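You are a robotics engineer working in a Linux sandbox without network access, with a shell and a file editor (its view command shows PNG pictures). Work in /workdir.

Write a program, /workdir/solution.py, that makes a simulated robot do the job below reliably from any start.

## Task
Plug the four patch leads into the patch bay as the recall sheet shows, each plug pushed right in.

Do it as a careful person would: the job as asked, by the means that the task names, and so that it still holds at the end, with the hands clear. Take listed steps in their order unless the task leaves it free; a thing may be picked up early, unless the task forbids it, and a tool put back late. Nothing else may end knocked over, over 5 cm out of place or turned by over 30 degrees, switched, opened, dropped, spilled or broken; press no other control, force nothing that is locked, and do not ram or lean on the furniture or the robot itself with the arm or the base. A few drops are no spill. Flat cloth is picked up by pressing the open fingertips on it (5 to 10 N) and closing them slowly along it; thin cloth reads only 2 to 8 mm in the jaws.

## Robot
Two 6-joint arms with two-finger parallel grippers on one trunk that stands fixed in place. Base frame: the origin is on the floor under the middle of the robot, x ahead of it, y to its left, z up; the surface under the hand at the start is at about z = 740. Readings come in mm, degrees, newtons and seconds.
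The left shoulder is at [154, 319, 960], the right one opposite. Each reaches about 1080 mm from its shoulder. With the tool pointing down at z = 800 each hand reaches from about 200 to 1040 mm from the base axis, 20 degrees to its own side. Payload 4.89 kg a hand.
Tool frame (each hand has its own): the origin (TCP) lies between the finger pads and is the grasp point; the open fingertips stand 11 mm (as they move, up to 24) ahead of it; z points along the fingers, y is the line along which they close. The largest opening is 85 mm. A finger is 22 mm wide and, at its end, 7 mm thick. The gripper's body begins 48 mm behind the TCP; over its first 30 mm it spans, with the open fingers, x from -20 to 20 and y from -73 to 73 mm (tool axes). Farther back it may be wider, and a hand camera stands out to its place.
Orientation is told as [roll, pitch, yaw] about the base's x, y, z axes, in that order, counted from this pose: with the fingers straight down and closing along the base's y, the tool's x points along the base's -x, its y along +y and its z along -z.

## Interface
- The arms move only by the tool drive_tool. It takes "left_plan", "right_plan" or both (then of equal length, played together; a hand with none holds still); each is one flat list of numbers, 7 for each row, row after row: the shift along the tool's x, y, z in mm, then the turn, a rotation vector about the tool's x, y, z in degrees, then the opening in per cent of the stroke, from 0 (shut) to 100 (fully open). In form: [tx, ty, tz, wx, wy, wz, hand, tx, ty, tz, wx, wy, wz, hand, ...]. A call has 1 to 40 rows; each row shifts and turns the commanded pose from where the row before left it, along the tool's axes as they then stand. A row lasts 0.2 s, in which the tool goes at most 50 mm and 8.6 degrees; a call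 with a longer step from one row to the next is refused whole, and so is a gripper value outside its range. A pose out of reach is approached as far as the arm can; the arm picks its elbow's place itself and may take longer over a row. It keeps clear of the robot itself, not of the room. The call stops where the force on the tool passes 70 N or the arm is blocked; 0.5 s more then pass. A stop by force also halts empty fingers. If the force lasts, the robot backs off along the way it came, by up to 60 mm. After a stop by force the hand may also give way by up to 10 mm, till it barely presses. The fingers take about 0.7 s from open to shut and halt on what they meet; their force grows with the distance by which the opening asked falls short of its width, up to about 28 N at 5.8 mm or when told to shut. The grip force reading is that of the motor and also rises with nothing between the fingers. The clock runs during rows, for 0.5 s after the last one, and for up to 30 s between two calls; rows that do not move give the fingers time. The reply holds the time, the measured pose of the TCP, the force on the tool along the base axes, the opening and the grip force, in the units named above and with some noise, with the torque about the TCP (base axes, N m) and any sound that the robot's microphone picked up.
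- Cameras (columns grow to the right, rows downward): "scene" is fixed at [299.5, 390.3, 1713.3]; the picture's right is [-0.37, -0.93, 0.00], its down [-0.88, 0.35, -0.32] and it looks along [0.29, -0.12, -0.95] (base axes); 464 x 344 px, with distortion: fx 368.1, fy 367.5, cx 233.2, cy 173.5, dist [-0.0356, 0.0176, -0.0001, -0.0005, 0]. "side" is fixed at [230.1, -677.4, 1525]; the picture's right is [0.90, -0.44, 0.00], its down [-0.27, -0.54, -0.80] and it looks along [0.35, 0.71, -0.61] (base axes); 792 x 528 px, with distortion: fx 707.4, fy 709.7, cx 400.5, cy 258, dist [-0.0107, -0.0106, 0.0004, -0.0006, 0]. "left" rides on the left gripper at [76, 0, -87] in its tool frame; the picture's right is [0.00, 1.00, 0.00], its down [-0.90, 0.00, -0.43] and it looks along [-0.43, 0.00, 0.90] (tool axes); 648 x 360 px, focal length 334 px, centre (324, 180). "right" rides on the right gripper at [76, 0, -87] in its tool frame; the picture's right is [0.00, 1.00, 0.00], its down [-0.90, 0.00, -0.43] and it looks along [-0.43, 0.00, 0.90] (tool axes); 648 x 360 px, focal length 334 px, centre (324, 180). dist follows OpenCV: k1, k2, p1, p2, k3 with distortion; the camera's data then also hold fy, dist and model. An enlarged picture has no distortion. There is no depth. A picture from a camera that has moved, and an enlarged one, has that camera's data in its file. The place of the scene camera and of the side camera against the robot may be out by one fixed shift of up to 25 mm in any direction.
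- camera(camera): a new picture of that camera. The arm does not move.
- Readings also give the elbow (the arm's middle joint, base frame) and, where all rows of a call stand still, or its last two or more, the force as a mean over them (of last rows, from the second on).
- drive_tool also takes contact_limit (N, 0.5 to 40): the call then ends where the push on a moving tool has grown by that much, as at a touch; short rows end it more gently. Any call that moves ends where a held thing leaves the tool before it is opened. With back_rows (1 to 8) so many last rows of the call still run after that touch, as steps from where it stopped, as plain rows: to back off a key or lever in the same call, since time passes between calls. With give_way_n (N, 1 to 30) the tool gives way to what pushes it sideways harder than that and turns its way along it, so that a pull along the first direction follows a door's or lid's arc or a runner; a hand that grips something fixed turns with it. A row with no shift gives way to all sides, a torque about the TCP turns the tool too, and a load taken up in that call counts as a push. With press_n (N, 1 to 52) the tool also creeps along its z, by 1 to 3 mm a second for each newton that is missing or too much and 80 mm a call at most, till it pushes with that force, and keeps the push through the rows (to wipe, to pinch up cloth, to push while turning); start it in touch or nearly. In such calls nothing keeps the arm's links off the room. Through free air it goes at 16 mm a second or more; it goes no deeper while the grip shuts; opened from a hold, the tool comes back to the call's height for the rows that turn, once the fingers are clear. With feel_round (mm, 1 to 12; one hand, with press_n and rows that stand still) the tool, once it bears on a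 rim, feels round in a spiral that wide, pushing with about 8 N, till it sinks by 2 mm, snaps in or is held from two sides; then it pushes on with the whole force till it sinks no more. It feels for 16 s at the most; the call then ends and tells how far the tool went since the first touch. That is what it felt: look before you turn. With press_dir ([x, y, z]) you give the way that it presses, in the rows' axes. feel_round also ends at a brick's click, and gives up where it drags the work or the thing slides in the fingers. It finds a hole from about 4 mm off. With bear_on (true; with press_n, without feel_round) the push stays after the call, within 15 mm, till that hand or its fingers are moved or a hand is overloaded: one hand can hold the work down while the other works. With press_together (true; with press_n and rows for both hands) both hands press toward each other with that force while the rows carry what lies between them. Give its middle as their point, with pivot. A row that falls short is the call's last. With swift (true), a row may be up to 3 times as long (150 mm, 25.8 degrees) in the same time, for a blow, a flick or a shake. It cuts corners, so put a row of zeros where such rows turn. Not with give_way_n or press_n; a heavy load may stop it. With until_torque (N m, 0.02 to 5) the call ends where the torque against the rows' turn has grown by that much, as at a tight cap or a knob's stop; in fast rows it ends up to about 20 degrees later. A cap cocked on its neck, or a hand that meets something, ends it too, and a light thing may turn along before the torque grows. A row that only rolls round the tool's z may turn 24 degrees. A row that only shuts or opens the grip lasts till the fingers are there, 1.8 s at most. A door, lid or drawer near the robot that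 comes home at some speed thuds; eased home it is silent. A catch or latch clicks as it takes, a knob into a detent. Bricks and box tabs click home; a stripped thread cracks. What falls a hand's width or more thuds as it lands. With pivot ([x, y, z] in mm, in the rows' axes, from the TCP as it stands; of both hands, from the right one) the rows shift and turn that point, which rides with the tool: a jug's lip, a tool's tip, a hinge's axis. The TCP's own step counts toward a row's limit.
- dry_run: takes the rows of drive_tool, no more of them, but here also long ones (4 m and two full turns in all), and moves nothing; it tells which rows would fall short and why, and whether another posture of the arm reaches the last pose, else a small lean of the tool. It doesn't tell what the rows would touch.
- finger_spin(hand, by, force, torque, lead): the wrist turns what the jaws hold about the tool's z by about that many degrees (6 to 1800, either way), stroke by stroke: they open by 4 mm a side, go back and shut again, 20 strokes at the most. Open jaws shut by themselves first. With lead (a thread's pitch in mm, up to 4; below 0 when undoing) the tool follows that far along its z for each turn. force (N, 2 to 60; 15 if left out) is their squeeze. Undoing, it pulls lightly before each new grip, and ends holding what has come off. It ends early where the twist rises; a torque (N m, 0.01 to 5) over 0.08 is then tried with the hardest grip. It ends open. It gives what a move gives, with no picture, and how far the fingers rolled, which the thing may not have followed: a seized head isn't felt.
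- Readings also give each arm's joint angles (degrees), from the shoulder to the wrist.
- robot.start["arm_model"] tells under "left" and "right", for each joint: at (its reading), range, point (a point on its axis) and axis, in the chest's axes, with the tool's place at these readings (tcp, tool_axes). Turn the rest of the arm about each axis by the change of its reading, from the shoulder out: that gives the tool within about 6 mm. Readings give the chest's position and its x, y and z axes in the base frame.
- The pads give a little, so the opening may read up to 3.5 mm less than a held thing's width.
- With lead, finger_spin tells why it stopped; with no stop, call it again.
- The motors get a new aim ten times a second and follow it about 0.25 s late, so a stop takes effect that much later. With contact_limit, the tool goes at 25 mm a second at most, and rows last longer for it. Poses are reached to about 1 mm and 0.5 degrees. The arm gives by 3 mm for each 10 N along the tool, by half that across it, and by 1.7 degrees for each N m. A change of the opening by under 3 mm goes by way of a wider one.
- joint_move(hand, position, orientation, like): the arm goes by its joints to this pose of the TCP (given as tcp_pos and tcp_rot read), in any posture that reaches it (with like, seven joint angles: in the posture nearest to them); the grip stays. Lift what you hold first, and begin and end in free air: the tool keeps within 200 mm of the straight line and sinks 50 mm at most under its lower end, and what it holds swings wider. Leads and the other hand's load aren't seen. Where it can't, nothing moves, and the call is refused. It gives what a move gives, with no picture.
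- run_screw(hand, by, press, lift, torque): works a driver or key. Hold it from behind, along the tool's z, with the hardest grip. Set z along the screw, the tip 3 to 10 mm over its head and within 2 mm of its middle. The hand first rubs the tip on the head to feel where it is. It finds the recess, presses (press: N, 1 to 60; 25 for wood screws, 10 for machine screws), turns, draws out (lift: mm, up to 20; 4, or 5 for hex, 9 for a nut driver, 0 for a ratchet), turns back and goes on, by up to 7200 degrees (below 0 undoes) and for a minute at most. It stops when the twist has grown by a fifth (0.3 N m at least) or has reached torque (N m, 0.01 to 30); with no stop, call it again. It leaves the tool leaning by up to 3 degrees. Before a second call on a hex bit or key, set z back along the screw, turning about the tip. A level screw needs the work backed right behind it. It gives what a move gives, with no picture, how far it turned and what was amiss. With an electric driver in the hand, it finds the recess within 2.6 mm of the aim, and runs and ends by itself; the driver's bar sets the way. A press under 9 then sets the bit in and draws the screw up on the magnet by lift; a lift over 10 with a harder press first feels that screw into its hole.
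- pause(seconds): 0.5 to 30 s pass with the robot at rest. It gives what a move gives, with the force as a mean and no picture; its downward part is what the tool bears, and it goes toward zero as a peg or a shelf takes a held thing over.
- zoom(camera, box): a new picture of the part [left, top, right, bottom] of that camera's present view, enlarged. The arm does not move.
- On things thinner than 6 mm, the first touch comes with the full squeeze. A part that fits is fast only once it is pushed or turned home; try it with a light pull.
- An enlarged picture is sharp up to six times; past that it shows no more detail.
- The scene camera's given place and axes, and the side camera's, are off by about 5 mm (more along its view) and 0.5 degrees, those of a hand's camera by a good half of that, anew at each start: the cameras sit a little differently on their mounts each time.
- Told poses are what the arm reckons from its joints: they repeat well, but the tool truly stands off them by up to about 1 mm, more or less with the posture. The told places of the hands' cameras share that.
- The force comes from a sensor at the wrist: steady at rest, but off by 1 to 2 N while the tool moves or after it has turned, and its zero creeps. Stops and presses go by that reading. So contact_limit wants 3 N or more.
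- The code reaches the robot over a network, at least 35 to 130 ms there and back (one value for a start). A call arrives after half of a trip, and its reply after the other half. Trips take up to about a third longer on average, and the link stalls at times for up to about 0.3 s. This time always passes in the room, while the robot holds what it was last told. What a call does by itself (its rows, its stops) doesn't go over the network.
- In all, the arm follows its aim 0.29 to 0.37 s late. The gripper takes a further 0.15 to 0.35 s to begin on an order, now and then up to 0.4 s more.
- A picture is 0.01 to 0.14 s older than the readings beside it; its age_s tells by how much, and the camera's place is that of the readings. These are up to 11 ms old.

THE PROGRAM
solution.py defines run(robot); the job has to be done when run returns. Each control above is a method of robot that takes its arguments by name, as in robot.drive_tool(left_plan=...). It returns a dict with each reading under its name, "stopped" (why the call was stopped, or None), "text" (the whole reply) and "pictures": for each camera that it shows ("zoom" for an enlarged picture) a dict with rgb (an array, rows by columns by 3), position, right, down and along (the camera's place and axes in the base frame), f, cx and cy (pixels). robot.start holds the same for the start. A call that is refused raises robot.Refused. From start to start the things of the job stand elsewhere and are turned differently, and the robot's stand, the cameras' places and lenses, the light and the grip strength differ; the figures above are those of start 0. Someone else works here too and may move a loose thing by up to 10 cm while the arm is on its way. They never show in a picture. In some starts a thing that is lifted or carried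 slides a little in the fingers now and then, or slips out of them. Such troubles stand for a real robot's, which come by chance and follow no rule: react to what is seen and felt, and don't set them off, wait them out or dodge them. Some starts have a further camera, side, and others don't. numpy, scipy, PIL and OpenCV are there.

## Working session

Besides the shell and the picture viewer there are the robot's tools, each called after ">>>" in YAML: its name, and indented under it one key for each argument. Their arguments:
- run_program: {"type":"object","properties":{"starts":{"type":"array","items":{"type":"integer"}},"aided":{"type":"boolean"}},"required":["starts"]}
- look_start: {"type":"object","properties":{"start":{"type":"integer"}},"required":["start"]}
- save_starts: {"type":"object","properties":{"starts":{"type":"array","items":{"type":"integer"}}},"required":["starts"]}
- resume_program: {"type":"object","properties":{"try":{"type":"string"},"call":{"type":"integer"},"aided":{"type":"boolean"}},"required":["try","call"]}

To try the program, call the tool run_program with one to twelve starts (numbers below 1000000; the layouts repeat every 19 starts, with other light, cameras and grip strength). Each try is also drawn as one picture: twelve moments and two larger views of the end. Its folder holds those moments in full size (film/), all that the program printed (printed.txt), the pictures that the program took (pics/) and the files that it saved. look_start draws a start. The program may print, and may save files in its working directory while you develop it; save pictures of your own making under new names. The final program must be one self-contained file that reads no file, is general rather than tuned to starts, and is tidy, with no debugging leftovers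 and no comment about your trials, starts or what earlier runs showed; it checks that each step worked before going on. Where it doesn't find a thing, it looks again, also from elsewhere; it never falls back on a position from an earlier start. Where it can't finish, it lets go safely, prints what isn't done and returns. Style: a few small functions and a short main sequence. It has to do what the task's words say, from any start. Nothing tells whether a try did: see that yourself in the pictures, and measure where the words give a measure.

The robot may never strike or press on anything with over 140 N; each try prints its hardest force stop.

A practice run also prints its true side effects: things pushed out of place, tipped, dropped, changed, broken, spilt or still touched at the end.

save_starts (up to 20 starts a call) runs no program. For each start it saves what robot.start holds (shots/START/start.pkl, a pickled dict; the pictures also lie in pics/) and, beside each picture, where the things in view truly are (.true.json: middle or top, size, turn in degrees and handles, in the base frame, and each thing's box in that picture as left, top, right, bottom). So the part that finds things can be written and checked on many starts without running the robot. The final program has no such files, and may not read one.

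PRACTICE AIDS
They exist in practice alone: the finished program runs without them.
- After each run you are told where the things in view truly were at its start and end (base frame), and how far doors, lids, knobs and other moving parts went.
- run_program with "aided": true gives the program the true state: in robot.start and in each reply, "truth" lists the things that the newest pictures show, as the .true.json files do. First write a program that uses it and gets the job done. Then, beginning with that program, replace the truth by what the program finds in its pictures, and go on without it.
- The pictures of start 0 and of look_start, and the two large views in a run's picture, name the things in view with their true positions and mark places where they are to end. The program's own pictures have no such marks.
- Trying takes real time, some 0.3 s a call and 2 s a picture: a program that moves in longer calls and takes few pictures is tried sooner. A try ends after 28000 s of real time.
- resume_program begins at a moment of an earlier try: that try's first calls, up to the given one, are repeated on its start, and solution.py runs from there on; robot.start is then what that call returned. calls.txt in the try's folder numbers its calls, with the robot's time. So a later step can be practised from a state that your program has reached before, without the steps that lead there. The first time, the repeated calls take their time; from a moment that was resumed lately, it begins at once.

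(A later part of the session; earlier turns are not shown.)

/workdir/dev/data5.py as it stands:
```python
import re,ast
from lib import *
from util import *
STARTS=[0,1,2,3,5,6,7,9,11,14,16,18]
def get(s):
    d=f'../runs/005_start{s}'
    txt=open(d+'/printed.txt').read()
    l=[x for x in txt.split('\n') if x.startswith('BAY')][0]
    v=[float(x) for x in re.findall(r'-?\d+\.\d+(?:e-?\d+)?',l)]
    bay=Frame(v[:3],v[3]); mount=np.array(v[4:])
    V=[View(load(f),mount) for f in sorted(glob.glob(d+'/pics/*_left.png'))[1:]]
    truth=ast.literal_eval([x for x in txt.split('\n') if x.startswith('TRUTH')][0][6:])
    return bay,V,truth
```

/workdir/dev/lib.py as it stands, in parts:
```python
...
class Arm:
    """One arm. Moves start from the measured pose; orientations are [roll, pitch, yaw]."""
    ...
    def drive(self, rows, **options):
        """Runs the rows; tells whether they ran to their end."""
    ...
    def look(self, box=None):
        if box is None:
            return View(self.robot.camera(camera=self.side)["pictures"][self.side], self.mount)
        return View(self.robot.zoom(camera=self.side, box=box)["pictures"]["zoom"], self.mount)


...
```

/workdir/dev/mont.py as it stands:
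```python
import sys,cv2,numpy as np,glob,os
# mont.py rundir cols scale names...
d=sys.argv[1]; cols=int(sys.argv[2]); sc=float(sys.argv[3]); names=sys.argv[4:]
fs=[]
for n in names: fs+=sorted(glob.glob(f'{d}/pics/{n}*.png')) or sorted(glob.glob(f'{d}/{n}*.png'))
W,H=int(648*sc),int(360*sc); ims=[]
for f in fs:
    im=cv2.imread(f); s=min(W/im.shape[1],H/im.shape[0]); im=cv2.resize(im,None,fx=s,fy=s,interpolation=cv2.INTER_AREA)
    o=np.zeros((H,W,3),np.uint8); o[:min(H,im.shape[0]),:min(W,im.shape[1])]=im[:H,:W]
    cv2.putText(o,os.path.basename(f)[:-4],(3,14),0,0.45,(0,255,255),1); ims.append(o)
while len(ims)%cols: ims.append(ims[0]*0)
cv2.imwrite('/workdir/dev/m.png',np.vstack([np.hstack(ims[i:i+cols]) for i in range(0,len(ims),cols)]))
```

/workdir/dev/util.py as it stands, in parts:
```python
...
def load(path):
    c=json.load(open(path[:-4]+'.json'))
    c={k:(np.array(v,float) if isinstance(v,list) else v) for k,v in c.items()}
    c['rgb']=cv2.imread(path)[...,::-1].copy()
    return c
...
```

View /workdir/start0/pics/000_side.png

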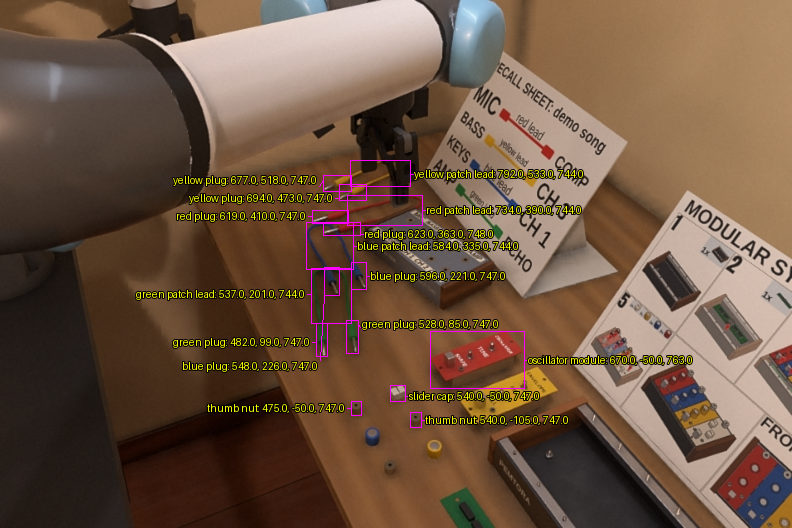

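```bash
cd /workdir; cat solution.py | tail -50; cat dev/t2.py dev/util.py; python3 - <<'E'
import cv2,glob,numpy as np
ims=[]
for s in [0,1,2,3,5,6,7,9,11,14,16,18]:
    f=sorted(glob.glob(f'runs/005_start{s}/pics/*_left.png'))
    im=cv2.imread(f[6]); cv2.putText(im,str(s),(5,25),0,0.9,(0,255,255),2); ims.append(cv2.resize(im,None,fx=.75,fy=.75,interpolation=cv2.INTER_AREA))
cv2.imwrite('dev/m.png',np.vstack([np.hstack(ims[i:i+3]) for i in range(0,12,3)]))
E
```

```text
        return self.follow(between((self.position, self.rpy), (position, rpy), step, pivot), **options)

    def grip(self, opening):
        self.opening = opening
        self.drive([[0] * 6] * 2)

    def look(self, box=None):
        if box is None:
            return View(self.robot.camera(camera=self.side)["pictures"][self.side], self.mount)
        return View(self.robot.zoom(camera=self.side, box=box)["pictures"]["zoom"], self.mount)


def between(start, end, step, pivot=np.zeros(3)):
    """Poses, one a row, that take the tool point pivot along a straight line."""
    (p0, r0), (p1, r1) = [(np.asarray(p, float), np.asarray(r, float)) for p, r in (start, end)]
    a, b = p0 + tool_axes(r0) @ pivot, p1 + tool_axes(r1) @ pivot
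    count = int(np.ceil(max(np.linalg.norm(b - a) / step, np.linalg.norm(r1 - r0) / min(7.0, step / 3), 1)))
    shares = np.arange(1, count + 1) / count
    return [(a + (b - a) * t - tool_axes(r0 + (r1 - r0) * t) @ pivot, r0 + (r1 - r0) * t) for t in shares]


def viewpoint(target, distance, rpy, above=0.0):
    """The tool pose whose camera sees target from that far, so many degrees above its axis."""
    angle = np.radians(25.5 + above)
    sight = np.array([-np.sin(angle), 0, np.cos(angle)])
    return np.asarray(target) - tool_axes(rpy) @ (CAMERA + sight * distance), np.array(rpy, float)


np.set_printoptions(precision=1, suppress=True, linewidth=200)
def dbg_log(a, options):
    r = a.reply
    extra = [l for l in r['text'].split('\n') if not l.startswith(('left', 'right', 'chest', 'time', 'stops so far'))]
    print('   .', r['time'], a.side[0], a.position, a.rpy, 'F', a.force, 'w', a.width, 'J', np.round(a.joints).astype(int), options or '', (r['stopped'] or '')[:150], [e[:200] for e in extra if not e.startswith('stopped')] or '')
def dbg_truth(robot, r, tag='TRUTH'):
    if 'truth' in r: print(tag, [{k: t[k] for k in ('name', 'centre', 'tilt', 'yaw', 'corners') if k in t} for t in r['truth'] if 'p' in t['name'] and ('plug' in t['name'] or 'patch' in t['name'])])
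def run(robot):
    L,R=Arm(robot,'left'),Arm(robot,'right')
    R.move([400,-380,1120],[0,0,0])
    bay,sc=spot_bay(View(robot.start['pictures']['scene']),[750,200],350)
    print(bay.origin,bay.yaw,sc)
    L.move([L.position[0],L.position[1],1060],[0,0,0])
    pics=[]
    for dist,r in [(300,[0,0,0]),(200,[0,10,-60]),(200,[0,-20,0]),(200,[0,10,60]),(190,[0,10,0])]:
        L.move(*viewpoint(bay.origin,dist,np.add(r,[0,0,bay.yaw]),8),rest=2); pics.append(L.look().picture)
    bay,L.mount=calibrate(pics,bay)
    print('BAY',list(bay.origin),bay.yaw,list(L.mount))
    for dx,dy in [(-160,-60),(-140,120),(-30,260)]:
        t=bay.origin+[dx,dy,-50]
        L.move(*viewpoint(t,400,[0,5,0],10),rest=2); L.look()
    r=robot.camera(camera='scene'); dbg_truth(robot,r)
from data5 import *
np.set_printoptions(precision=2,suppress=True,linewidth=200)
def tplugs(tr):
    out=[]
    for col in SHEET:
        L=[t for t in tr if t['name']==col+' patch lead'][0]
        for t in tr:
            if t['name']==col+' plug':
                c=np.array(t['centre']); e=min(L['corners'],key=lambda e:abs(np.linalg.norm(c-e)-34))
                out.append((col,c,unit(c-e)))
    return out
if __name__=='__main__':
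  for s in STARTS:
    bay,V,tr=get(s)
    v=V[6]
    F=Frame([bay.origin[0],bay.origin[1],740],0)
    w=np.median(v.sample(v.rgb,F.grid(np.arange(-250,-70,4.),np.arange(-100,300,4.))).reshape(-1,3),0)
    lab=np.median(V[0].sample(V[0].rgb,bay.grid([-49,-38.5,49,38.5],np.arange(-90,90,2.))).reshape(-1,3),0)
    pan=np.median(V[0].sample(V[0].rgb,bay.grid([-8,0,8],np.arange(-90,90,2.))).reshape(-1,3),0)
    f=lambda c:(lambda l:np.array([l[0]-l[1],l[1]-l[2],l[1]]))(np.log(np.array(c,float)+8)-np.log(w+8))
    line=f'{s:2d} wood {w} lab{f(lab)} pan{f(pan)}'
    for col in SHEET:
        cs=[]
        for k,c,d in tplugs(tr):
            if k==col:
                for vv in V[5:]:
                    p=vv.project(c-d*9)
                    if 5<p[0]<640 and 5<p[1]<215: cs.append(vv.rgb[int(round(p[1])),int(round(p[0]))])
        line+=f' {col[0]}{f(np.median(cs,0))}'
    print(line)
import json, numpy as np, cv2, pickle, glob
def load(path):
    c=json.load(open(path[:-4]+'.json'))
    c={k:(np.array(v,float) if isinstance(v,list) else v) for k,v in c.items()}
    c['rgb']=cv2.imread(path)[...,::-1].copy()
    return c
def ray(c,u,v):
    return c['along']+c['right']*(u-c['cx'])/c['f']+c['down']*(v-c['cy'])/c.get('fy',c['f'])
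def hit(c,u,v,z):
    r=ray(c,u,v); return c['position']+r*(z-c['position'][2])/r[2]
def save(n,im): cv2.imwrite(n,np.ascontiguousarray(im[...,::-1]) if im.ndim==3 else im)
```

View /workdir/dev/m.png

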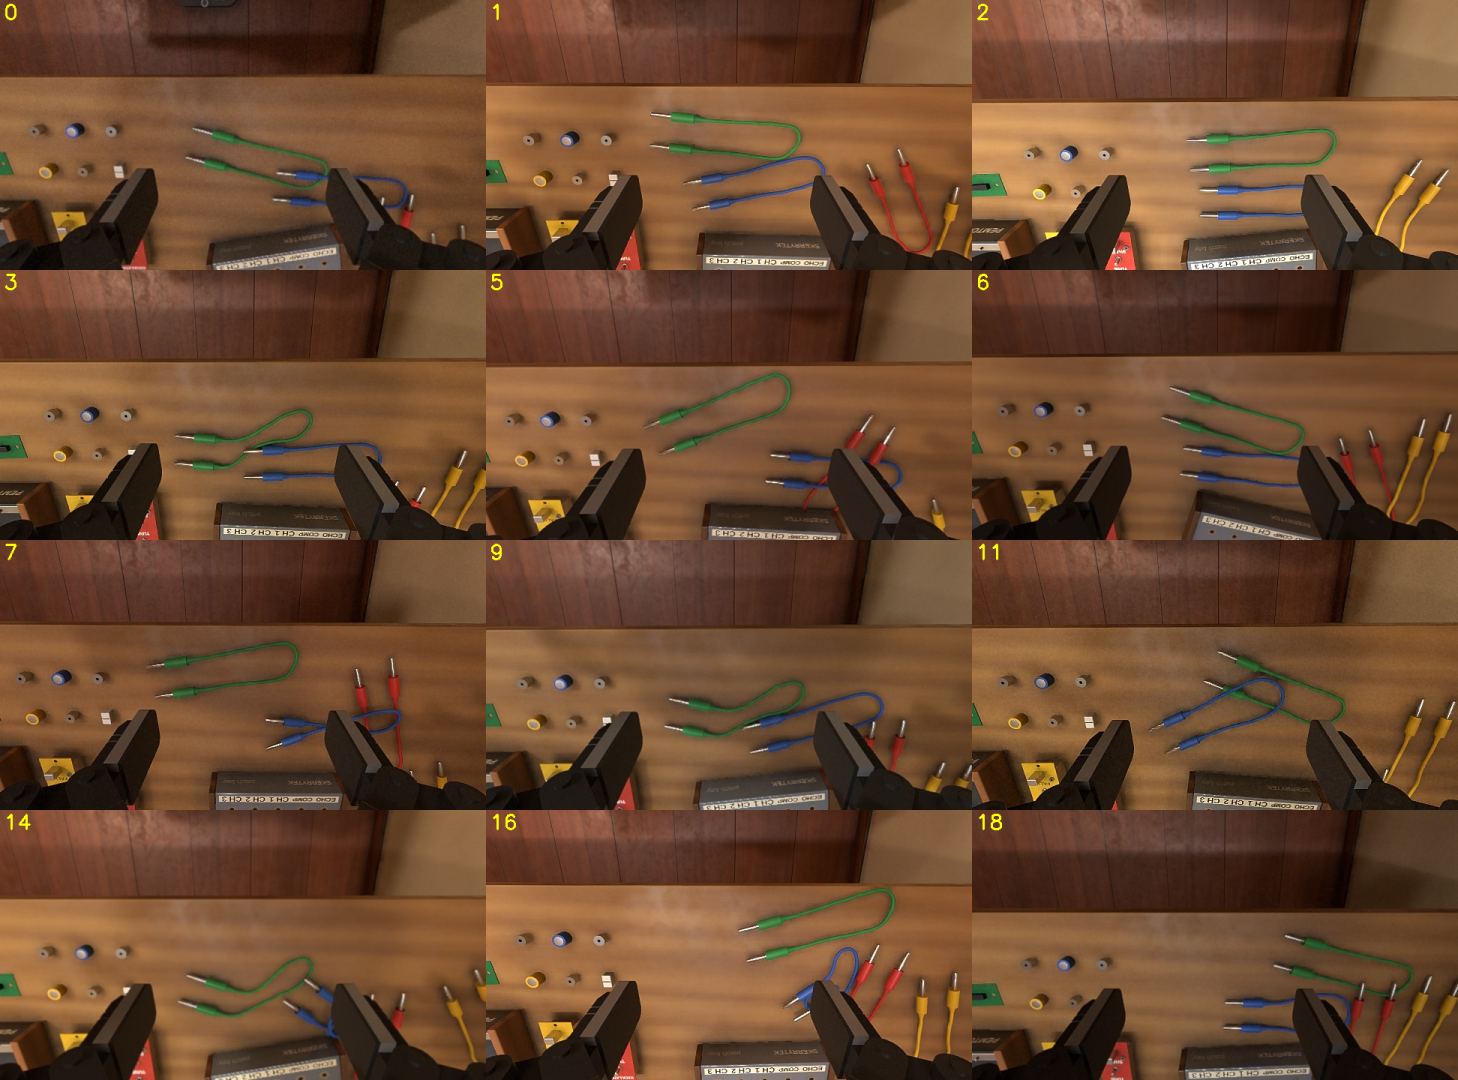

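```bash
cd /workdir; cut -c1-170 runs/004_start0/calls.txt; ls runs/004_start0/pics; grep -v TRUTH runs/004_start0/printed.txt | cut -c1-200 | tail -50
```

```text
1 1.8 s drive_tool
2 6.0 s drive_tool
3 9.2 s drive_tool
4 12.9 s drive_tool
5 14.7 s drive_tool
6 16.6 s drive_tool
7 16.8 s camera
8 18.7 s drive_tool
9 18.8 s camera
10 21.6 s drive_tool
11 21.7 s camera
12 21.8 s camera
13 27.2 s drive_tool
14 27.3 s camera
15 27.4 s camera
16 30.2 s drive_tool
17 30.3 s camera
18 30.4 s camera
19 30.6 s camera
20 30.7 s zoom
21 30.8 s zoom
22 32.4 s drive_tool
23 34.0 s drive_tool
24 35.6 s drive_tool
25 37.1 s drive_tool
26 38.7 s drive_tool
27 40.2 s drive_tool
28 41.6 s drive_tool
29 43.0 s drive_tool
30 44.3 s drive_tool
31 45.7 s drive_tool
32 47.0 s drive_tool
33 48.4 s drive_tool
34 49.7 s drive_tool
35 49.9 s camera
36 50.0 s camera
37 50.1 s zoom
38 52.9 s drive_tool
39 54.9 s drive_tool
40 55.0 s camera
41 55.1 s camera
42 59.1 s drive_tool
43 59.2 s zoom
44 59.3 s camera
000_left.json
000_left.png
000_right.json
000_right.png
000_scene.json
000_scene.png
000_side.json
000_side.png
009_left.json
009_left.png
012_left.json
012_left.png
014_left.json
014_left.png
015_right.json
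015_right.png
018_left.json
018_left.png
019_right.json
019_right.png
021_left.json
021_left.png
022_right.json
022_right.png
023_scene.json
023_scene.png
024_zoom.json
024_zoom.png
025_zoom.json
025_zoom.png
042_left.json
042_left.png
043_right.json
043_right.png
044_zoom.json
044_zoom.png
048_left.json
048_left.png
049_right.json
049_right.png
052_zoom.json
052_zoom.png
053_right.json
053_right.png
[(array([528.,  85., 747.]), array([-0.3, -1. ,  0. ])), (array([482.,  99., 747.]), array([-0.3, -1. ,  0. ]))]
 t 1.8 right p [ 560.1 -100.3  999.8] err [ 0.1 -0.3 -0.2] rerr [0.1 0.  0. ] F [0.9, -0.2, 0.2] T [0.02, 0.14, 0.01] w 85.2 0.0 J [ 20.  15.   0.  95. 109.  90.  20.]   []
 t 6.0 right p [667.4 -94.4 861.6] err [-1.7  2.4 12.7] rerr [-6.7 -3.5  1. ] F [3.8, -0.9, -2.6] T [0.34, -0.08, 0.37] w 85.2 0.1 J [ -4.  60.   0.  68.  14.  14. -44.] STOP stopped in row 19 (right 
 t 9.2 left p [599.8 280.  899.5] err [-0.2  0.  -0.5] rerr [ 0.1 -0.1  0.1] F [-0.4, 0.2, 0.2] T [-0.02, -0.07, 0.01] w 29.6 0.1 J [  1.  16.   0. 109. 125.  90.   1.]   ['stops so far: 1, the hardes
 t 12.9 left p [535.2 109.3 865.5] err [-0.1  0.2 -0.7] rerr [0.  0.1 0.1] F [-0.3, -0.1, 0.6] T [0.06, -0.09, 0.04] w 29.6 0.0 J [  1.  23.   0. 114. 122.  47.  69.]   ['stops so far: 1, the hardest 
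 t 14.7 left p [534.6 109.9 776.1] err [-0.7  0.8 -0.1] rerr [ 0.   0.1 -0. ] F [-0.5, -0.5, 1.0] T [0.14, -0.13, 0.05] w 29.6 0.1 J [  1.  34.   0. 116. 135.  47.  69.]   ['stops so far: 1, the harde
 t 16.6 left p [535.5 109.8 765.5] err [ 0.2  0.7 -0.7] rerr [ 0.   0.1 -0. ] F [-0.3, 0.4, -0.4] T [-0.08, -0.02, 0.04] w 29.6 0.1 J [  1.  35.   0. 116. 136.  47.  69.]   ['stops so far: 1, the hard
 t 18.7 left p [535.4 109.8 765.6] err [ 0.1  0.7 -0.6] rerr [ 0.   0.1 -0. ] F [0.1, 0.7, -0.4] T [-0.11, 0.02, 0.01] w 14.0 27.5 J [  1.  35.   0. 116. 136.  47.  69.]   ['stops so far: 1, the harde
plug in tool [ 5.1 -0.1 31.5]
 t 21.6 left p [535.5 109.9 885.3] err [ 0.2  0.8 -0.9] rerr [ 0.   0.1 -0. ] F [-0.1, 0.3, -0.9] T [-0.1, 0.0, 0.0] w 14.0 27.2 J [  1.  21.   0. 114. 119.  47.  69.]   ['stops so far: 1, the hardest
 t 27.2 left p [677.5 116.2 913.4] err [-0.1  0.4 -0.5] rerr [0.2 0.1 0. ] F [1.2, 1.0, -1.9] T [-0.1, 0.08, 0.0] w 14.0 28.2 J [ 23.  31.   0. 109. 179. 114.  26.]   ['stops so far: 1, the hardest at
 t 30.2 left p [736.  129.1 861.3] err [-0.3  0.8 -0.6] rerr [0.2 0.1 0. ] F [0.6, 1.0, -1.0] T [-0.11, 0.07, -0.02] w 14.0 28.0 J [ 20.  41.   0. 102. 183. 112.  24.]   ['stops so far: 1, the hardest
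2 t 32.4 left p [735.8 129.1 855.6] err [-0.5  0.8 -0.3] rerr [0.2 0.1 0. ] F [1.4, 1.2, -1.1] T [-0.13, 0.13, -0.03] w 14.0 27.7 J [ 20.  42.   0. 102. 184. 112.  24.]   ['stops so far: 1, the hardes
-2 t 34.0 left p [735.7 129.3 852. ] err [-0.6  1.   0.1] rerr [ 0.2 -0.1  0. ] F [1.7, 1.0, 1.4] T [-0.1, 0.08, -0.02] w 14.0 27.6 J [ 20.  42.   0. 102. 184. 112.  24.]   ['stops so far: 1, the hard
-6 t 35.6 left p [735.7 128.4 851.3] err [-0.6  0.1  3.4] rerr [ 0.2 -0.5 -0. ] F [2.0, 0.9, 8.4] T [-0.12, -0.05, -0.04] w 14.0 27.8 J [ 20.  42.   0. 102. 185. 112.  24.]   ['stops so far: 1, the ha
-10 t 37.1 left p [736.2 127.4 843.1] err [-0.1 -0.9 -0.8] rerr [-0.4  0.  -0.3] F [2.7, -4.1, -0.2] T [-0.36, 0.02, -0.1] w 14.0 28.0 J [ 20.  43.   0. 102. 186. 112.  24.]   ['stops so far: 1, the h
-14 t 38.7 left p [736.2 127.1 840.7] err [-0.1 -1.2  0.8] rerr [-0.3 -0.1 -0.3] F [0.7, -3.2, 4.1] T [-0.32, 0.07, -0.08] w 14.0 27.5 J [ 20.  43.   0. 102. 186. 112.  24.]   ['stops so far: 1, the h
-18 t 40.2 left p [736.1 127.  837.1] err [-0.2 -1.3  1.2] rerr [-0.2 -0.  -0.2] F [0.9, -3.0, 2.7] T [-0.29, 0.01, -0.09] w 14.0 27.7 J [ 20.  44.   0. 102. 186. 112.  24.]   ['stops so far: 1, the h
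-21 t 41.6 left p [735.9 127.  835.1] err [-0.4 -1.3  2.2] rerr [-0.3 -0.3 -0.3] F [3.1, -4.0, 4.7] T [-0.27, -0.05, -0.09] w 14.0 28.0 J [ 20.  44.   0. 102. 187. 112.  24.]   ['stops so far: 1, the 
-24 t 43.0 left p [736.1 126.9 833.6] err [-0.2 -1.4  3.7] rerr [-0.2 -0.5 -0.2] F [2.7, -3.8, 8.1] T [-0.22, -0.04, -0.07] w 14.0 28.1 J [ 20.  44.   0. 102. 187. 112.  24.]   ['stops so far: 1, the 
-26 t 44.3 left p [736.  126.8 832.9] err [-0.3 -1.5  5. ] rerr [-0.2 -0.5 -0.2] F [2.5, -3.5, 10.1] T [-0.22, -0.07, -0.08] w 14.0 27.9 J [ 20.  44.   0. 102. 188. 112.  24.]   ['stops so far: 1, the
-28 t 45.7 left p [735.8 126.6 832.5] err [-0.5 -1.7  6.6] rerr [-0.2 -0.8 -0.3] F [2.2, -3.2, 12.5] T [-0.23, -0.11, -0.1] w 14.0 27.6 J [ 20.  44.   0. 102. 188. 112.  24.]   ['stops so far: 1, the 
-30 t 47.0 left p [736.3 126.5 828.3] err [ 0.  -1.8  4.4] rerr [-0.2 -0.7 -0.3] F [3.4, -3.7, 9.5] T [-0.22, -0.13, -0.08] w 14.0 27.5 J [ 20.  45.   0. 102. 188. 112.  24.]   ['stops so far: 1, the 
-32 t 48.4 left p [736.3 126.5 826.3] err [ 0.  -1.8  4.4] rerr [-0.2 -0.5 -0.2] F [2.8, -3.3, 9.7] T [-0.25, -0.1, -0.11] w 14.0 27.7 J [ 20.  45.   0. 102. 188. 112.  24.]   ['stops so far: 1, the h
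-34 t 49.7 left p [736.3 126.6 824.3] err [ 0.  -1.7  4.4] rerr [-0.2 -0.5 -0.2] F [2.6, -3.3, 9.5] T [-0.25, -0.09, -0.1] w 14.0 28.0 J [ 20.  45.   0. 102. 188. 112.  24.]   ['stops so far: 1, the h
[{'name': 'green patch lead', 'centre': [714.0, 180.0, 815.0], 'corners': [[614.0, 130.0, 769.0], [614.0, 130.0, 769.0], [753.0, 130.0, 832.0], [750.0, 228.0, 823.0]], 'top_z': 860.0}, {'name': 'green
 t 52.9 left p [736.2 126.5 824.3] err [-0.1 -1.8  4.4] rerr [-0.2 -0.6 -0.3] F [1.2, 0.9, -0.4] T [-0.08, 0.14, 0.02] w 29.6 0.1 J [ 20.  45.   0. 102. 188. 112.  24.]   ['stops so far: 1, the hardes
 t 54.9 left p [666.9 114.3 890.5] err [-0.2  0.7 -0.1] rerr [0.1 0.  0.1] F [1.6, 1.2, -1.6] T [-0.08, 0.07, -0.03] w 29.6 0.1 J [ 24.  33.   0. 111. 183. 115.  27.]   ['stops so far: 1, the hardest 
 t 59.1 left p [ 399.9  449.7 1000.7] err [-0.1 -0.3  0.7] rerr [ 0.2 -0.1 -0.1] F [1.1, 0.8, -0.7] T [-0.09, 0.2, -0.01] w 29.6 0.0 J [-28. -22.   0. 129. 106.  90. -28.]   ['stops so far: 1, the har
[{'name': 'green patch lead', 'centre': [714.0, 180.0, 815.0], 'corners': [[614.0, 130.0, 769.0], [614.0, 130.0, 769.0], [753.0, 130.0, 832.0], [750.0, 228.0, 823.0]], 'top_z': 860.0}, {'name': 'green
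```

```bash
cd /workdir; cat > dev/dbg.py <<'E'


np.set_printoptions(precision=1, suppress=True, linewidth=220)
def dbg(*a):
    with open('log.txt', 'a') as f: print(*a, file=f)
def dbg_log(a, options):
    r = a.reply
    extra = [l for l in r['text'].split('\n') if not l.startswith(('left', 'right', 'chest', 'time', 'stops so far'))]
    dbg('   .', r['time'], a.side[0], a.position, a.rpy, 'F', a.force, 'w', a.width, 'J', np.round(a.joints).astype(int), options or '', (r['stopped'] or '')[:200], [e[:300] for e in extra if not e.startswith('stopped')] or '')
def dbg_truth(r, tag='TRUTH'):
    if 'truth' in r: dbg(tag, [{k: t[k] for k in ('name', 'centre', 'tilt', 'yaw', 'corners') if k in t} for t in r['truth'] if 'p' in t['name'] and ('plug' in t['name'] or 'patch' in t['name'])])
DBG=True
E
cat dev/p0_head.py dev/p1_bay.py dev/p2_arm.py dev/p3_see.py dev/dbg.py > dev/lib.py
cp dev/lib.py solution.py; cat >> solution.py <<'E'
def run(robot):
    L=Arm(robot,'left'); L.opening=0
    def tr():
        r=robot.camera(camera='left')
        dbg([(t['name'],t['centre'],t.get('tilt')) for t in r['truth'] if t['name'] in('green plug','patch bay')])
    tr()
    down=L.axes.T@[0,0,-1.]
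    for k in range(7):
        L.drive([[*(down*2),0,0,0]]+[[0]*6]*3); tr()
    for k in range(8):
        L.drive([[*(-down*3),0,0,0]]+[[0]*6]*3); tr()
    L.drive([[0]*6]*4,press_n=25,press_dir=list(down)); tr()
    dbg(L.reply['text'])
    L.drive([[0]*6]*4); tr()
    L.look([224,100,424,300])
E
python3 dev/mont.py runs/004_start0 3 0.75 014_left 018_left 021_left 024 042 043
```

```text
(no output)
```

>>> resume_program:
  try: "004_start0"
  call: 34
  aided: true

```text
start 0: the program ran to its end; ended at 79 s after 36 calls; force stops 1, the hardest at 70 N; side effects: sy case is still touched; pb green lead a is still touched; picture: runs/006_start0/film.png
truly, at the start (base frame, mm): red patch lead middle [734.0, 390.0, 744.0]; red plug middle [623.0, 363.0, 748.0], turned -152.0 degrees; red plug middle [619.0, 410.0, 747.0], turned 114.0 degrees; yellow patch lead middle [792.0, 533.0, 744.0]; yellow plug middle [694.0, 473.0, 747.0], turned -98.0 degrees; yellow plug middle [677.0, 518.0, 747.0], turned 124.0 degrees; blue patch lead middle [584.0, 335.0, 744.0]; blue plug middle [596.0, 221.0, 747.0], turned -119.0 degrees; blue plug middle [548.0, 226.0, 747.0], turned 156.0 degrees; green patch lead middle [537.0, 201.0, 744.0]; green plug middle [528.0, 85.0, 747.0], turned -67.0 degrees; green plug middle [482.0, 99.0, 747.0], turned -105.0 degrees; slider cap middle [540.0, -50.0, 747.0], turned -90.0 degrees; thumb nut middle [475.0, -50.0, 747.0], turned 90.0 degrees; oscillator module middle [670.0, -50.0, 763.0], turned -90.0 degrees; thumb nut middle [540.0, -105.0, 747.0], turned 90.0 degrees
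truly, at the end (base frame, mm): red patch lead middle [734.0, 390.0, 744.0]; red plug middle [623.0, 363.0, 748.0], turned -153.0 degrees; red plug middle [619.0, 410.0, 747.0], turned 114.0 degrees; yellow patch lead middle [792.0, 533.0, 744.0]; yellow plug middle [694.0, 473.0, 747.0], turned -98.0 degrees; yellow plug middle [677.0, 518.0, 747.0], turned 124.0 degrees; blue patch lead middle [658.0, 270.0, 769.0]; blue plug middle [653.0, 150.0, 747.0], turned -176.0 degrees; blue plug middle [718.0, 174.0, 797.0], turned -158.0 degrees; green patch lead middle [714.0, 180.0, 814.0]; green plug middle [754.0, 130.0, 796.0], turned 15.0 degrees; green plug middle [586.0, 115.0, 756.0], turned -37.0 degrees; patch bay middle [718.0, 198.0, 766.0], turned -78.0 degrees; envelope module middle [670.0, -135.0, 763.0], turned -90.0 degrees; oscillator module middle [670.0, -50.0, 763.0], turned -90.0 degrees; thumb nut middle [540.0, -105.0, 747.0], turned 90.0 degrees
```

View /workdir/dev/m.png

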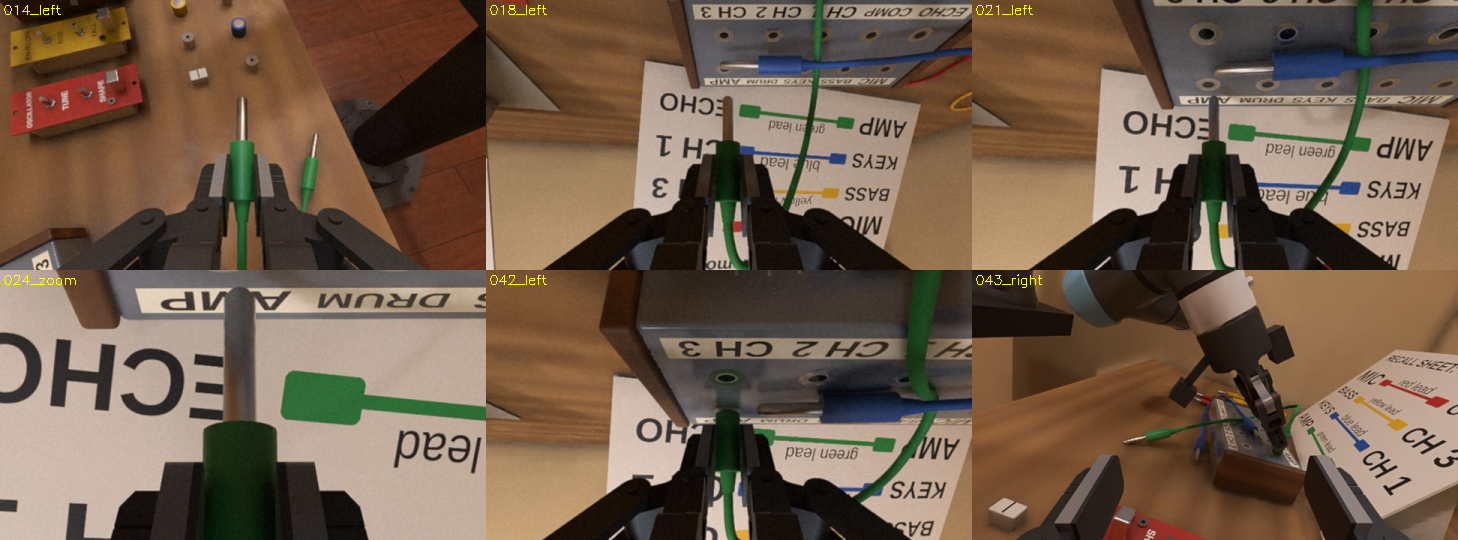

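```bash
cd /workdir; cut -c1-260 runs/006_start0/log.txt; ls runs/006_start0/pics | tail -4
```

```text
[('green plug', [754.0, 130.0, 798.0], 1), ('green plug', [586.0, 115.0, 756.0], 67), ('patch bay', [718.0, 198.0, 766.0], 0)]
   . 51.5 l [736.4 126.6 822.5] [ -0.4 -45.5  12.1] F [ 2.7 -3.7  9.5] w 14.0 J [ 20  46   0 102 189 112  24]   ['heard: snap']
[('green plug', [754.0, 130.0, 796.0], 1), ('green plug', [586.0, 115.0, 756.0], 67), ('patch bay', [718.0, 198.0, 766.0], 0)]
   . 53.1 l [736.4 126.6 822.2] [ -0.4 -45.7  12.1] F [ 2.4 -3.6 12.6] w 14.0 J [ 20  46   0 102 189 112  24]   
[('green plug', [754.0, 130.0, 796.0], 1), ('green plug', [586.0, 115.0, 756.0], 67), ('patch bay', [718.0, 198.0, 766.0], 0)]
   . 54.8 l [736.4 126.6 822.1] [ -0.3 -45.8  12.1] F [ 2.1 -3.1 14.6] w 14.0 J [ 20  46   0 102 189 112  24]   
[('green plug', [754.0, 130.0, 796.0], 1), ('green plug', [586.0, 115.0, 756.0], 67), ('patch bay', [718.0, 198.0, 766.0], 0)]
   . 56.5 l [736.4 126.6 822. ] [ -0.4 -46.1  12.1] F [ 1.8 -2.8 18.3] w 14.0 J [ 20  46   0 102 189 112  24]   
[('green plug', [754.0, 130.0, 796.0], 1), ('green plug', [586.0, 115.0, 756.0], 67), ('patch bay', [718.0, 198.0, 766.0], 0)]
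   . 58.2 l [736.5 126.4 821.6] [ -0.4 -46.4  12.2] F [ 1.4 -2.5 21.5] w 14.0 J [ 20  46   0 102 190 112  24]   
[('green plug', [754.0, 130.0, 796.0], 1), ('green plug', [586.0, 115.0, 756.0], 67), ('patch bay', [718.0, 198.0, 766.0], 0)]
   . 59.9 l [736.6 126.5 819.2] [ -0.4 -46.4  12.2] F [ 1.6 -2.3 22.3] w 14.0 J [ 20  46   0 102 190 112  24]   
[('green plug', [754.0, 130.0, 796.0], 1), ('green plug', [586.0, 115.0, 756.0], 67), ('patch bay', [718.0, 198.0, 766.0], 0)]
   . 61.8 l [736.5 126.4 816.8] [ -0.4 -46.4  12.2] F [ 1.7 -2.6 21.7] w 14.0 J [ 20  47   0 102 190 112  24]   
[('green plug', [754.0, 130.0, 796.0], 1), ('green plug', [586.0, 115.0, 756.0], 67), ('patch bay', [718.0, 198.0, 766.0], 0)]
   . 63.5 l [736.6 126.4 816.9] [ -0.3 -46.1  12.1] F [ 2.1 -2.8 16.8] w 14.0 J [ 20  46   0 102 190 112  24]   
[('green plug', [754.0, 130.0, 796.0], 1), ('green plug', [586.0, 115.0, 756.0], 67), ('patch bay', [718.0, 198.0, 766.0], 0)]
   . 65.2 l [736.6 126.5 816.9] [ -0.4 -45.8  12. ] F [ 5.7 -4.3 10.6] w 14.0 J [ 20  46   0 102 190 112  24]   
[('green plug', [754.0, 130.0, 796.0], 1), ('green plug', [586.0, 115.0, 756.0], 67), ('patch bay', [718.0, 198.0, 766.0], 0)]
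   . 66.8 l [736.7 126.5 817.1] [ -0.2 -45.4  11.9] F [ 3.3 -3.7  4.9] w 14.0 J [ 20  46   0 102 189 112  24]   
[('green plug', [754.0, 130.0, 796.0], 1), ('green plug', [586.0, 115.0, 756.0], 67), ('patch bay', [718.0, 198.0, 766.0], 0)]
   . 68.5 l [736.8 126.5 817.2] [ -0.2 -45.   11.9] F [ 3.6 -3.9 -0.3] w 14.0 J [ 20  46   0 102 188 112  24]   
[('green plug', [754.0, 130.0, 796.0], 1), ('green plug', [586.0, 115.0, 756.0], 67), ('patch bay', [718.0, 198.0, 766.0], 0)]
   . 70.2 l [736.8 126.6 817.3] [ -0.3 -44.7  11.8] F [ 4.8 -4.6 -6. ] w 14.0 J [ 20  46   0 102 188 112  24]   
[('green plug', [754.0, 130.0, 796.0], 1), ('green plug', [586.0, 115.0, 756.0], 67), ('patch bay', [718.0, 198.0, 766.0], 0)]
   . 71.9 l [737.  126.9 817.9] [ -0.2 -44.4  11.8] F [  4.8  -4.9 -10.5] w 14.0 J [ 20  46   0 102 187 111  24]   
[('green plug', [754.0, 130.0, 797.0], 1), ('green plug', [586.0, 115.0, 756.0], 67), ('patch bay', [718.0, 198.0, 766.0], 0)]
   . 73.6 l [736.8 126.8 820.5] [ -0.3 -44.4  11.8] F [  5.1  -5.5 -10.9] w 14.0 J [ 20  45   0 102 187 111  24]   
[('green plug', [754.0, 130.0, 799.0], 1), ('green plug', [586.0, 115.0, 756.0], 67), ('patch bay', [718.0, 198.0, 766.0], 0)]
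   . 75.3 l [736.7 126.8 823.7] [ -0.3 -44.3  11.8] F [  5.   -5.3 -11.1] w 14.0 J [ 20  45   0 102 187 111  24]   
[('green plug', [754.0, 130.0, 802.0], 1), ('green plug', [586.0, 115.0, 756.0], 67), ('patch bay', [718.0, 198.0, 766.0], 0)]
   . 77.0 l [736.2 126.5 817.1] [ -0.3 -45.6  12. ] F [ 2.9 -3.3 12.9] w 14.0 J [ 20  46   0 102 189 112  24] {'press_n': 25, 'press_dir': [np.float64(0.7132504491541815), np.float64(0.004893230019329994), np.float64(0.7008921836354974)]}  
[('green plug', [754.0, 130.0, 796.0], 1), ('green plug', [586.0, 115.0, 756.0], 67), ('patch bay', [718.0, 198.0, 766.0], 0)]
time: 77.0
left_tcp_pos: [736.2, 126.5, 817.1]
left_tcp_rot: [-0.3, -45.6, 12.0]
left_force: [2.9, -3.3, 12.9]
left_mean force: [2.63, -3.95, 6.61]
left_wrist_torque: [-0.17, -0.07, -0.07]
left_gripper_width: 14.0
left_gripper_force: 27.7
left_joint angles: [20.1, 46.3, 0.0, 102.0, 189.3, 112.0, 23.7]
left_elbow: [346.0, 308.1, 1254.3]
right_tcp_pos: [666.6, -94.9, 862.0]
right_tcp_rot: [108.3, 69.3, 26.4]
right_force: [3.0, -0.2, 2.1]
right_mean force: [3.21, -0.35, 1.91]
right_wrist_torque: [-0.16, -0.18, 0.29]
right_gripper_width: 85.2
right_gripper_force: 0.1
right_joint angles: [-4.1, 61.0, 0.0, 67.0, 12.2, 14.8, -44.7]
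right_elbow: [431.1, -440.0, 1166.1]
left joints allow a turn about the tool's z of: [190.0, -150.0]
chest position: [-0.3, -0.0, 960.0]
chest axes: [[1.0, 0.0, 0.0004], [0.0, 1.0, 0.0001], [-0.0004, -0.0001, 1.0]]
stops so far: 1, the hardest at 70 N
   . 78.7 l [736.2 126.4 817.1] [ -0.3 -45.7  12. ] F [ 2.8 -3.3 13. ] w 14.0 J [ 20  46   0 102 189 112  24]   
[('green plug', [754.0, 130.0, 796.0], 1), ('green plug', [586.0, 115.0, 756.0], 67), ('patch bay', [718.0, 198.0, 766.0], 0)]
083_left.json
083_left.png
084_zoom.json
084_zoom.png
```

```bash
cd /workdir; python3 - <<'E'
import pickle,numpy as np
for s in (0,7):
    d=pickle.load(open(f'shots/{s}/start.pkl','rb'))
    m=d['arm_model']['left']
    if s==0: print(d.keys()); print(m)
    print(d['left_tcp_pos'],d['left_joint angles'],d['chest position'],d['right_tcp_pos'],d['right_tcp_rot'])
for s in range(19):
    d=pickle.load(open(f'shots/{s}/start.pkl','rb'))
    print(s,d['left_tcp_pos'],d['right_tcp_pos'],d['chest position'][2],np.round(d['pictures']['scene']['position']),'side' in d['pictures'])
E
python3 dev/mont.py runs/005_start0 2 0.75 00; ls runs/005_start0/pics | grep png | tr '\n' ' '
```

```text
dict_keys(['stopped', 'text', 'time', 'left_tcp_pos', 'left_tcp_rot', 'left_force', 'left_wrist_torque', 'left_gripper_width', 'left_gripper_force', 'left_joint angles', 'left_elbow', 'right_tcp_pos', 'right_tcp_rot', 'right_force', 'right_wrist_torque', 'right_gripper_width', 'right_gripper_force', 'right_joint angles', 'right_elbow', 'chest position', 'chest axes', 'pictures', 'arm_model'])
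{'at': [-42.88, -20.33, 0.0, 127.55, 107.3, 89.96, -42.84], 'range': [[-170.0, 170.0], [-95.0, 112.0], [0.0, 0.0], [2.0, 164.0], [-66.0, 273.0], [-170.0, 170.0], [-175.0, 175.0]], 'point': [[60.0, 420.0, 0.0], [153.9, 318.9, 0.0], [153.9, 318.9, 0.0], [-43.4, 314.4, 398.5], [231.0, 569.2, 282.4], [317.4, 476.1, 282.4], [390.8, 544.2, 182.6]], 'axis': [[0.0, 0.0, -1.0], [-0.6805, 0.7328, 0.0], [0.0, 0.0, 0.0], [-0.6805, 0.7328, 0.0], [0.6805, -0.7328, 0.0], [0.7328, 0.6805, 0.0012], [-0.0013, -0.0003, 1.0]], 'slides': [False, False, False, False, False, False, False], 'tcp': [391.0, 544.3, 40.5], 'tool_axes': [[-1.0, -0.0007, -0.0013], [-0.0007, 1.0, 0.0003], [0.0013, 0.0003, -1.0]]}
[391.0, 544.3, 1000.5] [-42.9, -20.3, 0.0, 127.6, 107.3, 90.0, -42.8] [-0.1, 0.0, 959.9] [560.1, 32.3, 1050.7] [0.1, -0.1, 0.0]
[450.7, 463.9, 1030.0] [-26.3, -15.0, 0.0, 119.5, 104.5, 90.0, -26.3] [0.2, 0.1, 959.9] [560.5, -17.9, 1045.7] [0.0, -0.1, 0.0]
0 [391.0, 544.3, 1000.5] [560.1, 32.3, 1050.7] 959.9 [ 300.  390. 1713.] True
1 [315.3, 463.4, 1083.8] [556.1, 71.1, 1046.6] 960.0 [ 526.  502. 1709.] True
2 [476.1, 438.0, 1011.4] [559.0, -42.8, 1008.6] 960.0 [ 489.  284. 1710.] True
3 [415.4, 376.3, 1095.3] [554.7, -81.6, 1014.8] 960.1 [ 519.   87. 1719.] True
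4 [448.0, 336.4, 1060.2] [557.0, -64.1, 1032.2] 959.9 [ 346.  186. 1701.] True
5 [362.2, 427.5, 1090.9] [599.2, -42.8, 1018.8] 960.1 [ 511.  449. 1728.] True
6 [425.0, 561.3, 1014.3] [554.4, 82.5, 1036.5] 959.9 [ 501.  312. 1714.] True
7 [450.7, 463.9, 1030.0] [560.5, -17.9, 1045.7] 959.9 [ 644.  247. 1744.] True
8 [455.2, 400.0, 1071.1] [560.5, 1.9, 1055.6] 960.1 [ 454.  227. 1673.] True
9 [472.2, 441.7, 1011.3] [559.1, -29.4, 1085.8] 960.0 [ 598.  460. 1700.] True
10 [483.0, 424.2, 1008.8] [627.7, -80.3, 1021.0] 960.0 [ 473.  141. 1749.] True
11 [510.6, 422.9, 1069.4] [560.4, 2.6, 1056.6] 960.0 [ 521.  313. 1751.] True
12 [422.6, 368.2, 1096.3] [556.5, -66.7, 1091.6] 960.0 [ 541.  150. 1738.] True
13 [429.5, 360.3, 1054.1] [640.7, -108.7, 1028.3] 959.9 [ 393.  303. 1678.] True
14 [432.4, 356.6, 1070.9] [558.9, -44.3, 1054.5] 960.1 [ 524.  165. 1744.] True
15 [357.3, 431.9, 1072.8] [560.3, -6.4, 1014.8] 960.1 [ 338.  282. 1732.] True
16 [487.5, 590.4, 1033.5] [469.1, 69.2, 1061.3] 959.7 [ 466.  313. 1732.] True
17 [448.1, 498.1, 1041.9] [472.4, 37.3, 1104.5] 960.1 [ 444.  307. 1727.] True
18 [396.5, 396.4, 1036.8] [554.4, -83.6, 1088.2] 960.2 [ 660.  313. 1761.] True
000_left.png 000_right.png 000_scene.png 000_side.png 005_left.png 008_left.png 010_left.png 013_left.png 015_left.png 018_left.png 020_left.png 023_left.png 024_scene.png 
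```

```bash
cd /workdir; cat runs/006_start0/pics/084_zoom.json | tr -d ' \n'; echo; python3 - <<'E'
import cv2,json,glob,numpy as np
print(cv2.imread('runs/006_start0/pics/084_zoom.png').shape)
for s in range(19):
    T={}
    for f in glob.glob(f'shots/{s}/pics/*.true.json'):
        t=json.load(open(f)); t=t if isinstance(t,list) else t.get('things',t)
        for o in t: T[(o['name'],tuple(o['centre']))]=o
    b=[o for o in T.values() if o['name']=='patch bay'][0]; c=np.array(b['centre'])
    kit=sorted([(round(o['centre'][1]-c[1]),round(o['centre'][0]-c[0]),o['name'][:8]) for o in T.values() if 'plug' not in o['name'] and 'patch' not in o['name']],reverse=True)[:4]
    pl=[(o['name'][0],round(o['centre'][0]-c[0]),round(o['centre'][1]-c[1])) for o in T.values() if 'plug' in o['name']]
    print(s,c[:2],kit,'ymin',min(pl,key=lambda p:p[2]),'ymax',max(pl,key=lambda p:p[2]),'xmin',min(pl,key=lambda p:p[1]),'xmax',max(pl,key=lambda p:p[1]))
E
python3 dev/mont.py runs/005_start0 2 0.9 023 024
```

```text
{"position":[623.2,102.7,822.4],"right":[-0.2028,0.9793,-0.0045],"down":[0.3165,0.0698,0.946],"along":[0.9266,0.1904,-0.3241],"f":601.3,"cx":324.0,"cy":144.0,"age_s":0.048}
(360, 648, 3)Traceback (most recent call last):
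  File "<stdin>", line 8, in <module>
IndexError: list index out of range
```

View /workdir/dev/m.png

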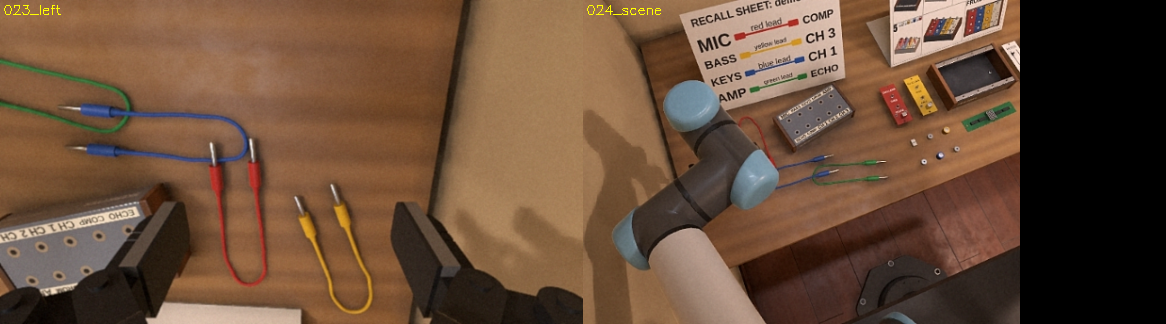

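```bash
cd /workdir; ls shots/0 shots/0/pics | head -20; python3 - <<'E'
import cv2,json,glob,numpy as np
for s in range(19):
    T={}
    for f in glob.glob(f'shots/{s}/**/*.true.json',recursive=True):
        t=json.load(open(f)); t=t if isinstance(t,list) else t.get('things',t)
        for o in t: T[(o['name'],tuple(o.get('centre',o.get('middle'))))]=o
    b=[o for o in T.values() if o['name']=='patch bay']
    if not b: print(s,'none',len(T)); continue
    c=np.array(b[0]['centre'])
    kit=sorted([(round(o['centre'][1]-c[1]),round(o['centre'][0]-c[0]),o['name'][:5]) for o in T.values() if 'plug' not in o['name'] and 'patch' not in o['name']],reverse=True)[:3]
    pl=[(o['name'][0],round(o['centre'][0]-c[0]),round(o['centre'][1]-c[1])) for o in T.values() if 'plug' in o['name']]
    print(s,c[:2],kit,'y-',min(pl,key=lambda p:p[2]),'y+',max(pl,key=lambda p:p[2]),'x-',min(pl,key=lambda p:p[1]),'x+',max(pl,key=lambda p:p[1]))
E
```

```text
shots/0:
pics
start.pkl

shots/0/pics:
000_left.json
000_left.png
000_left.true.json
000_right.json
000_right.png
000_right.true.json
000_scene.json
000_scene.png
000_scene.true.json
000_side.json
000_side.png
000_side.true.json
0 none 16
1 none 16
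2 none 16
3 none 16
4 none 16
5 none 16
6 none 16
7 none 16
8 none 16
9 none 16
10 none 16
11 none 16
12 none 16
13 none 16
14 none 16
15 none 16
16 none 16
17 none 16
18 none 16
```

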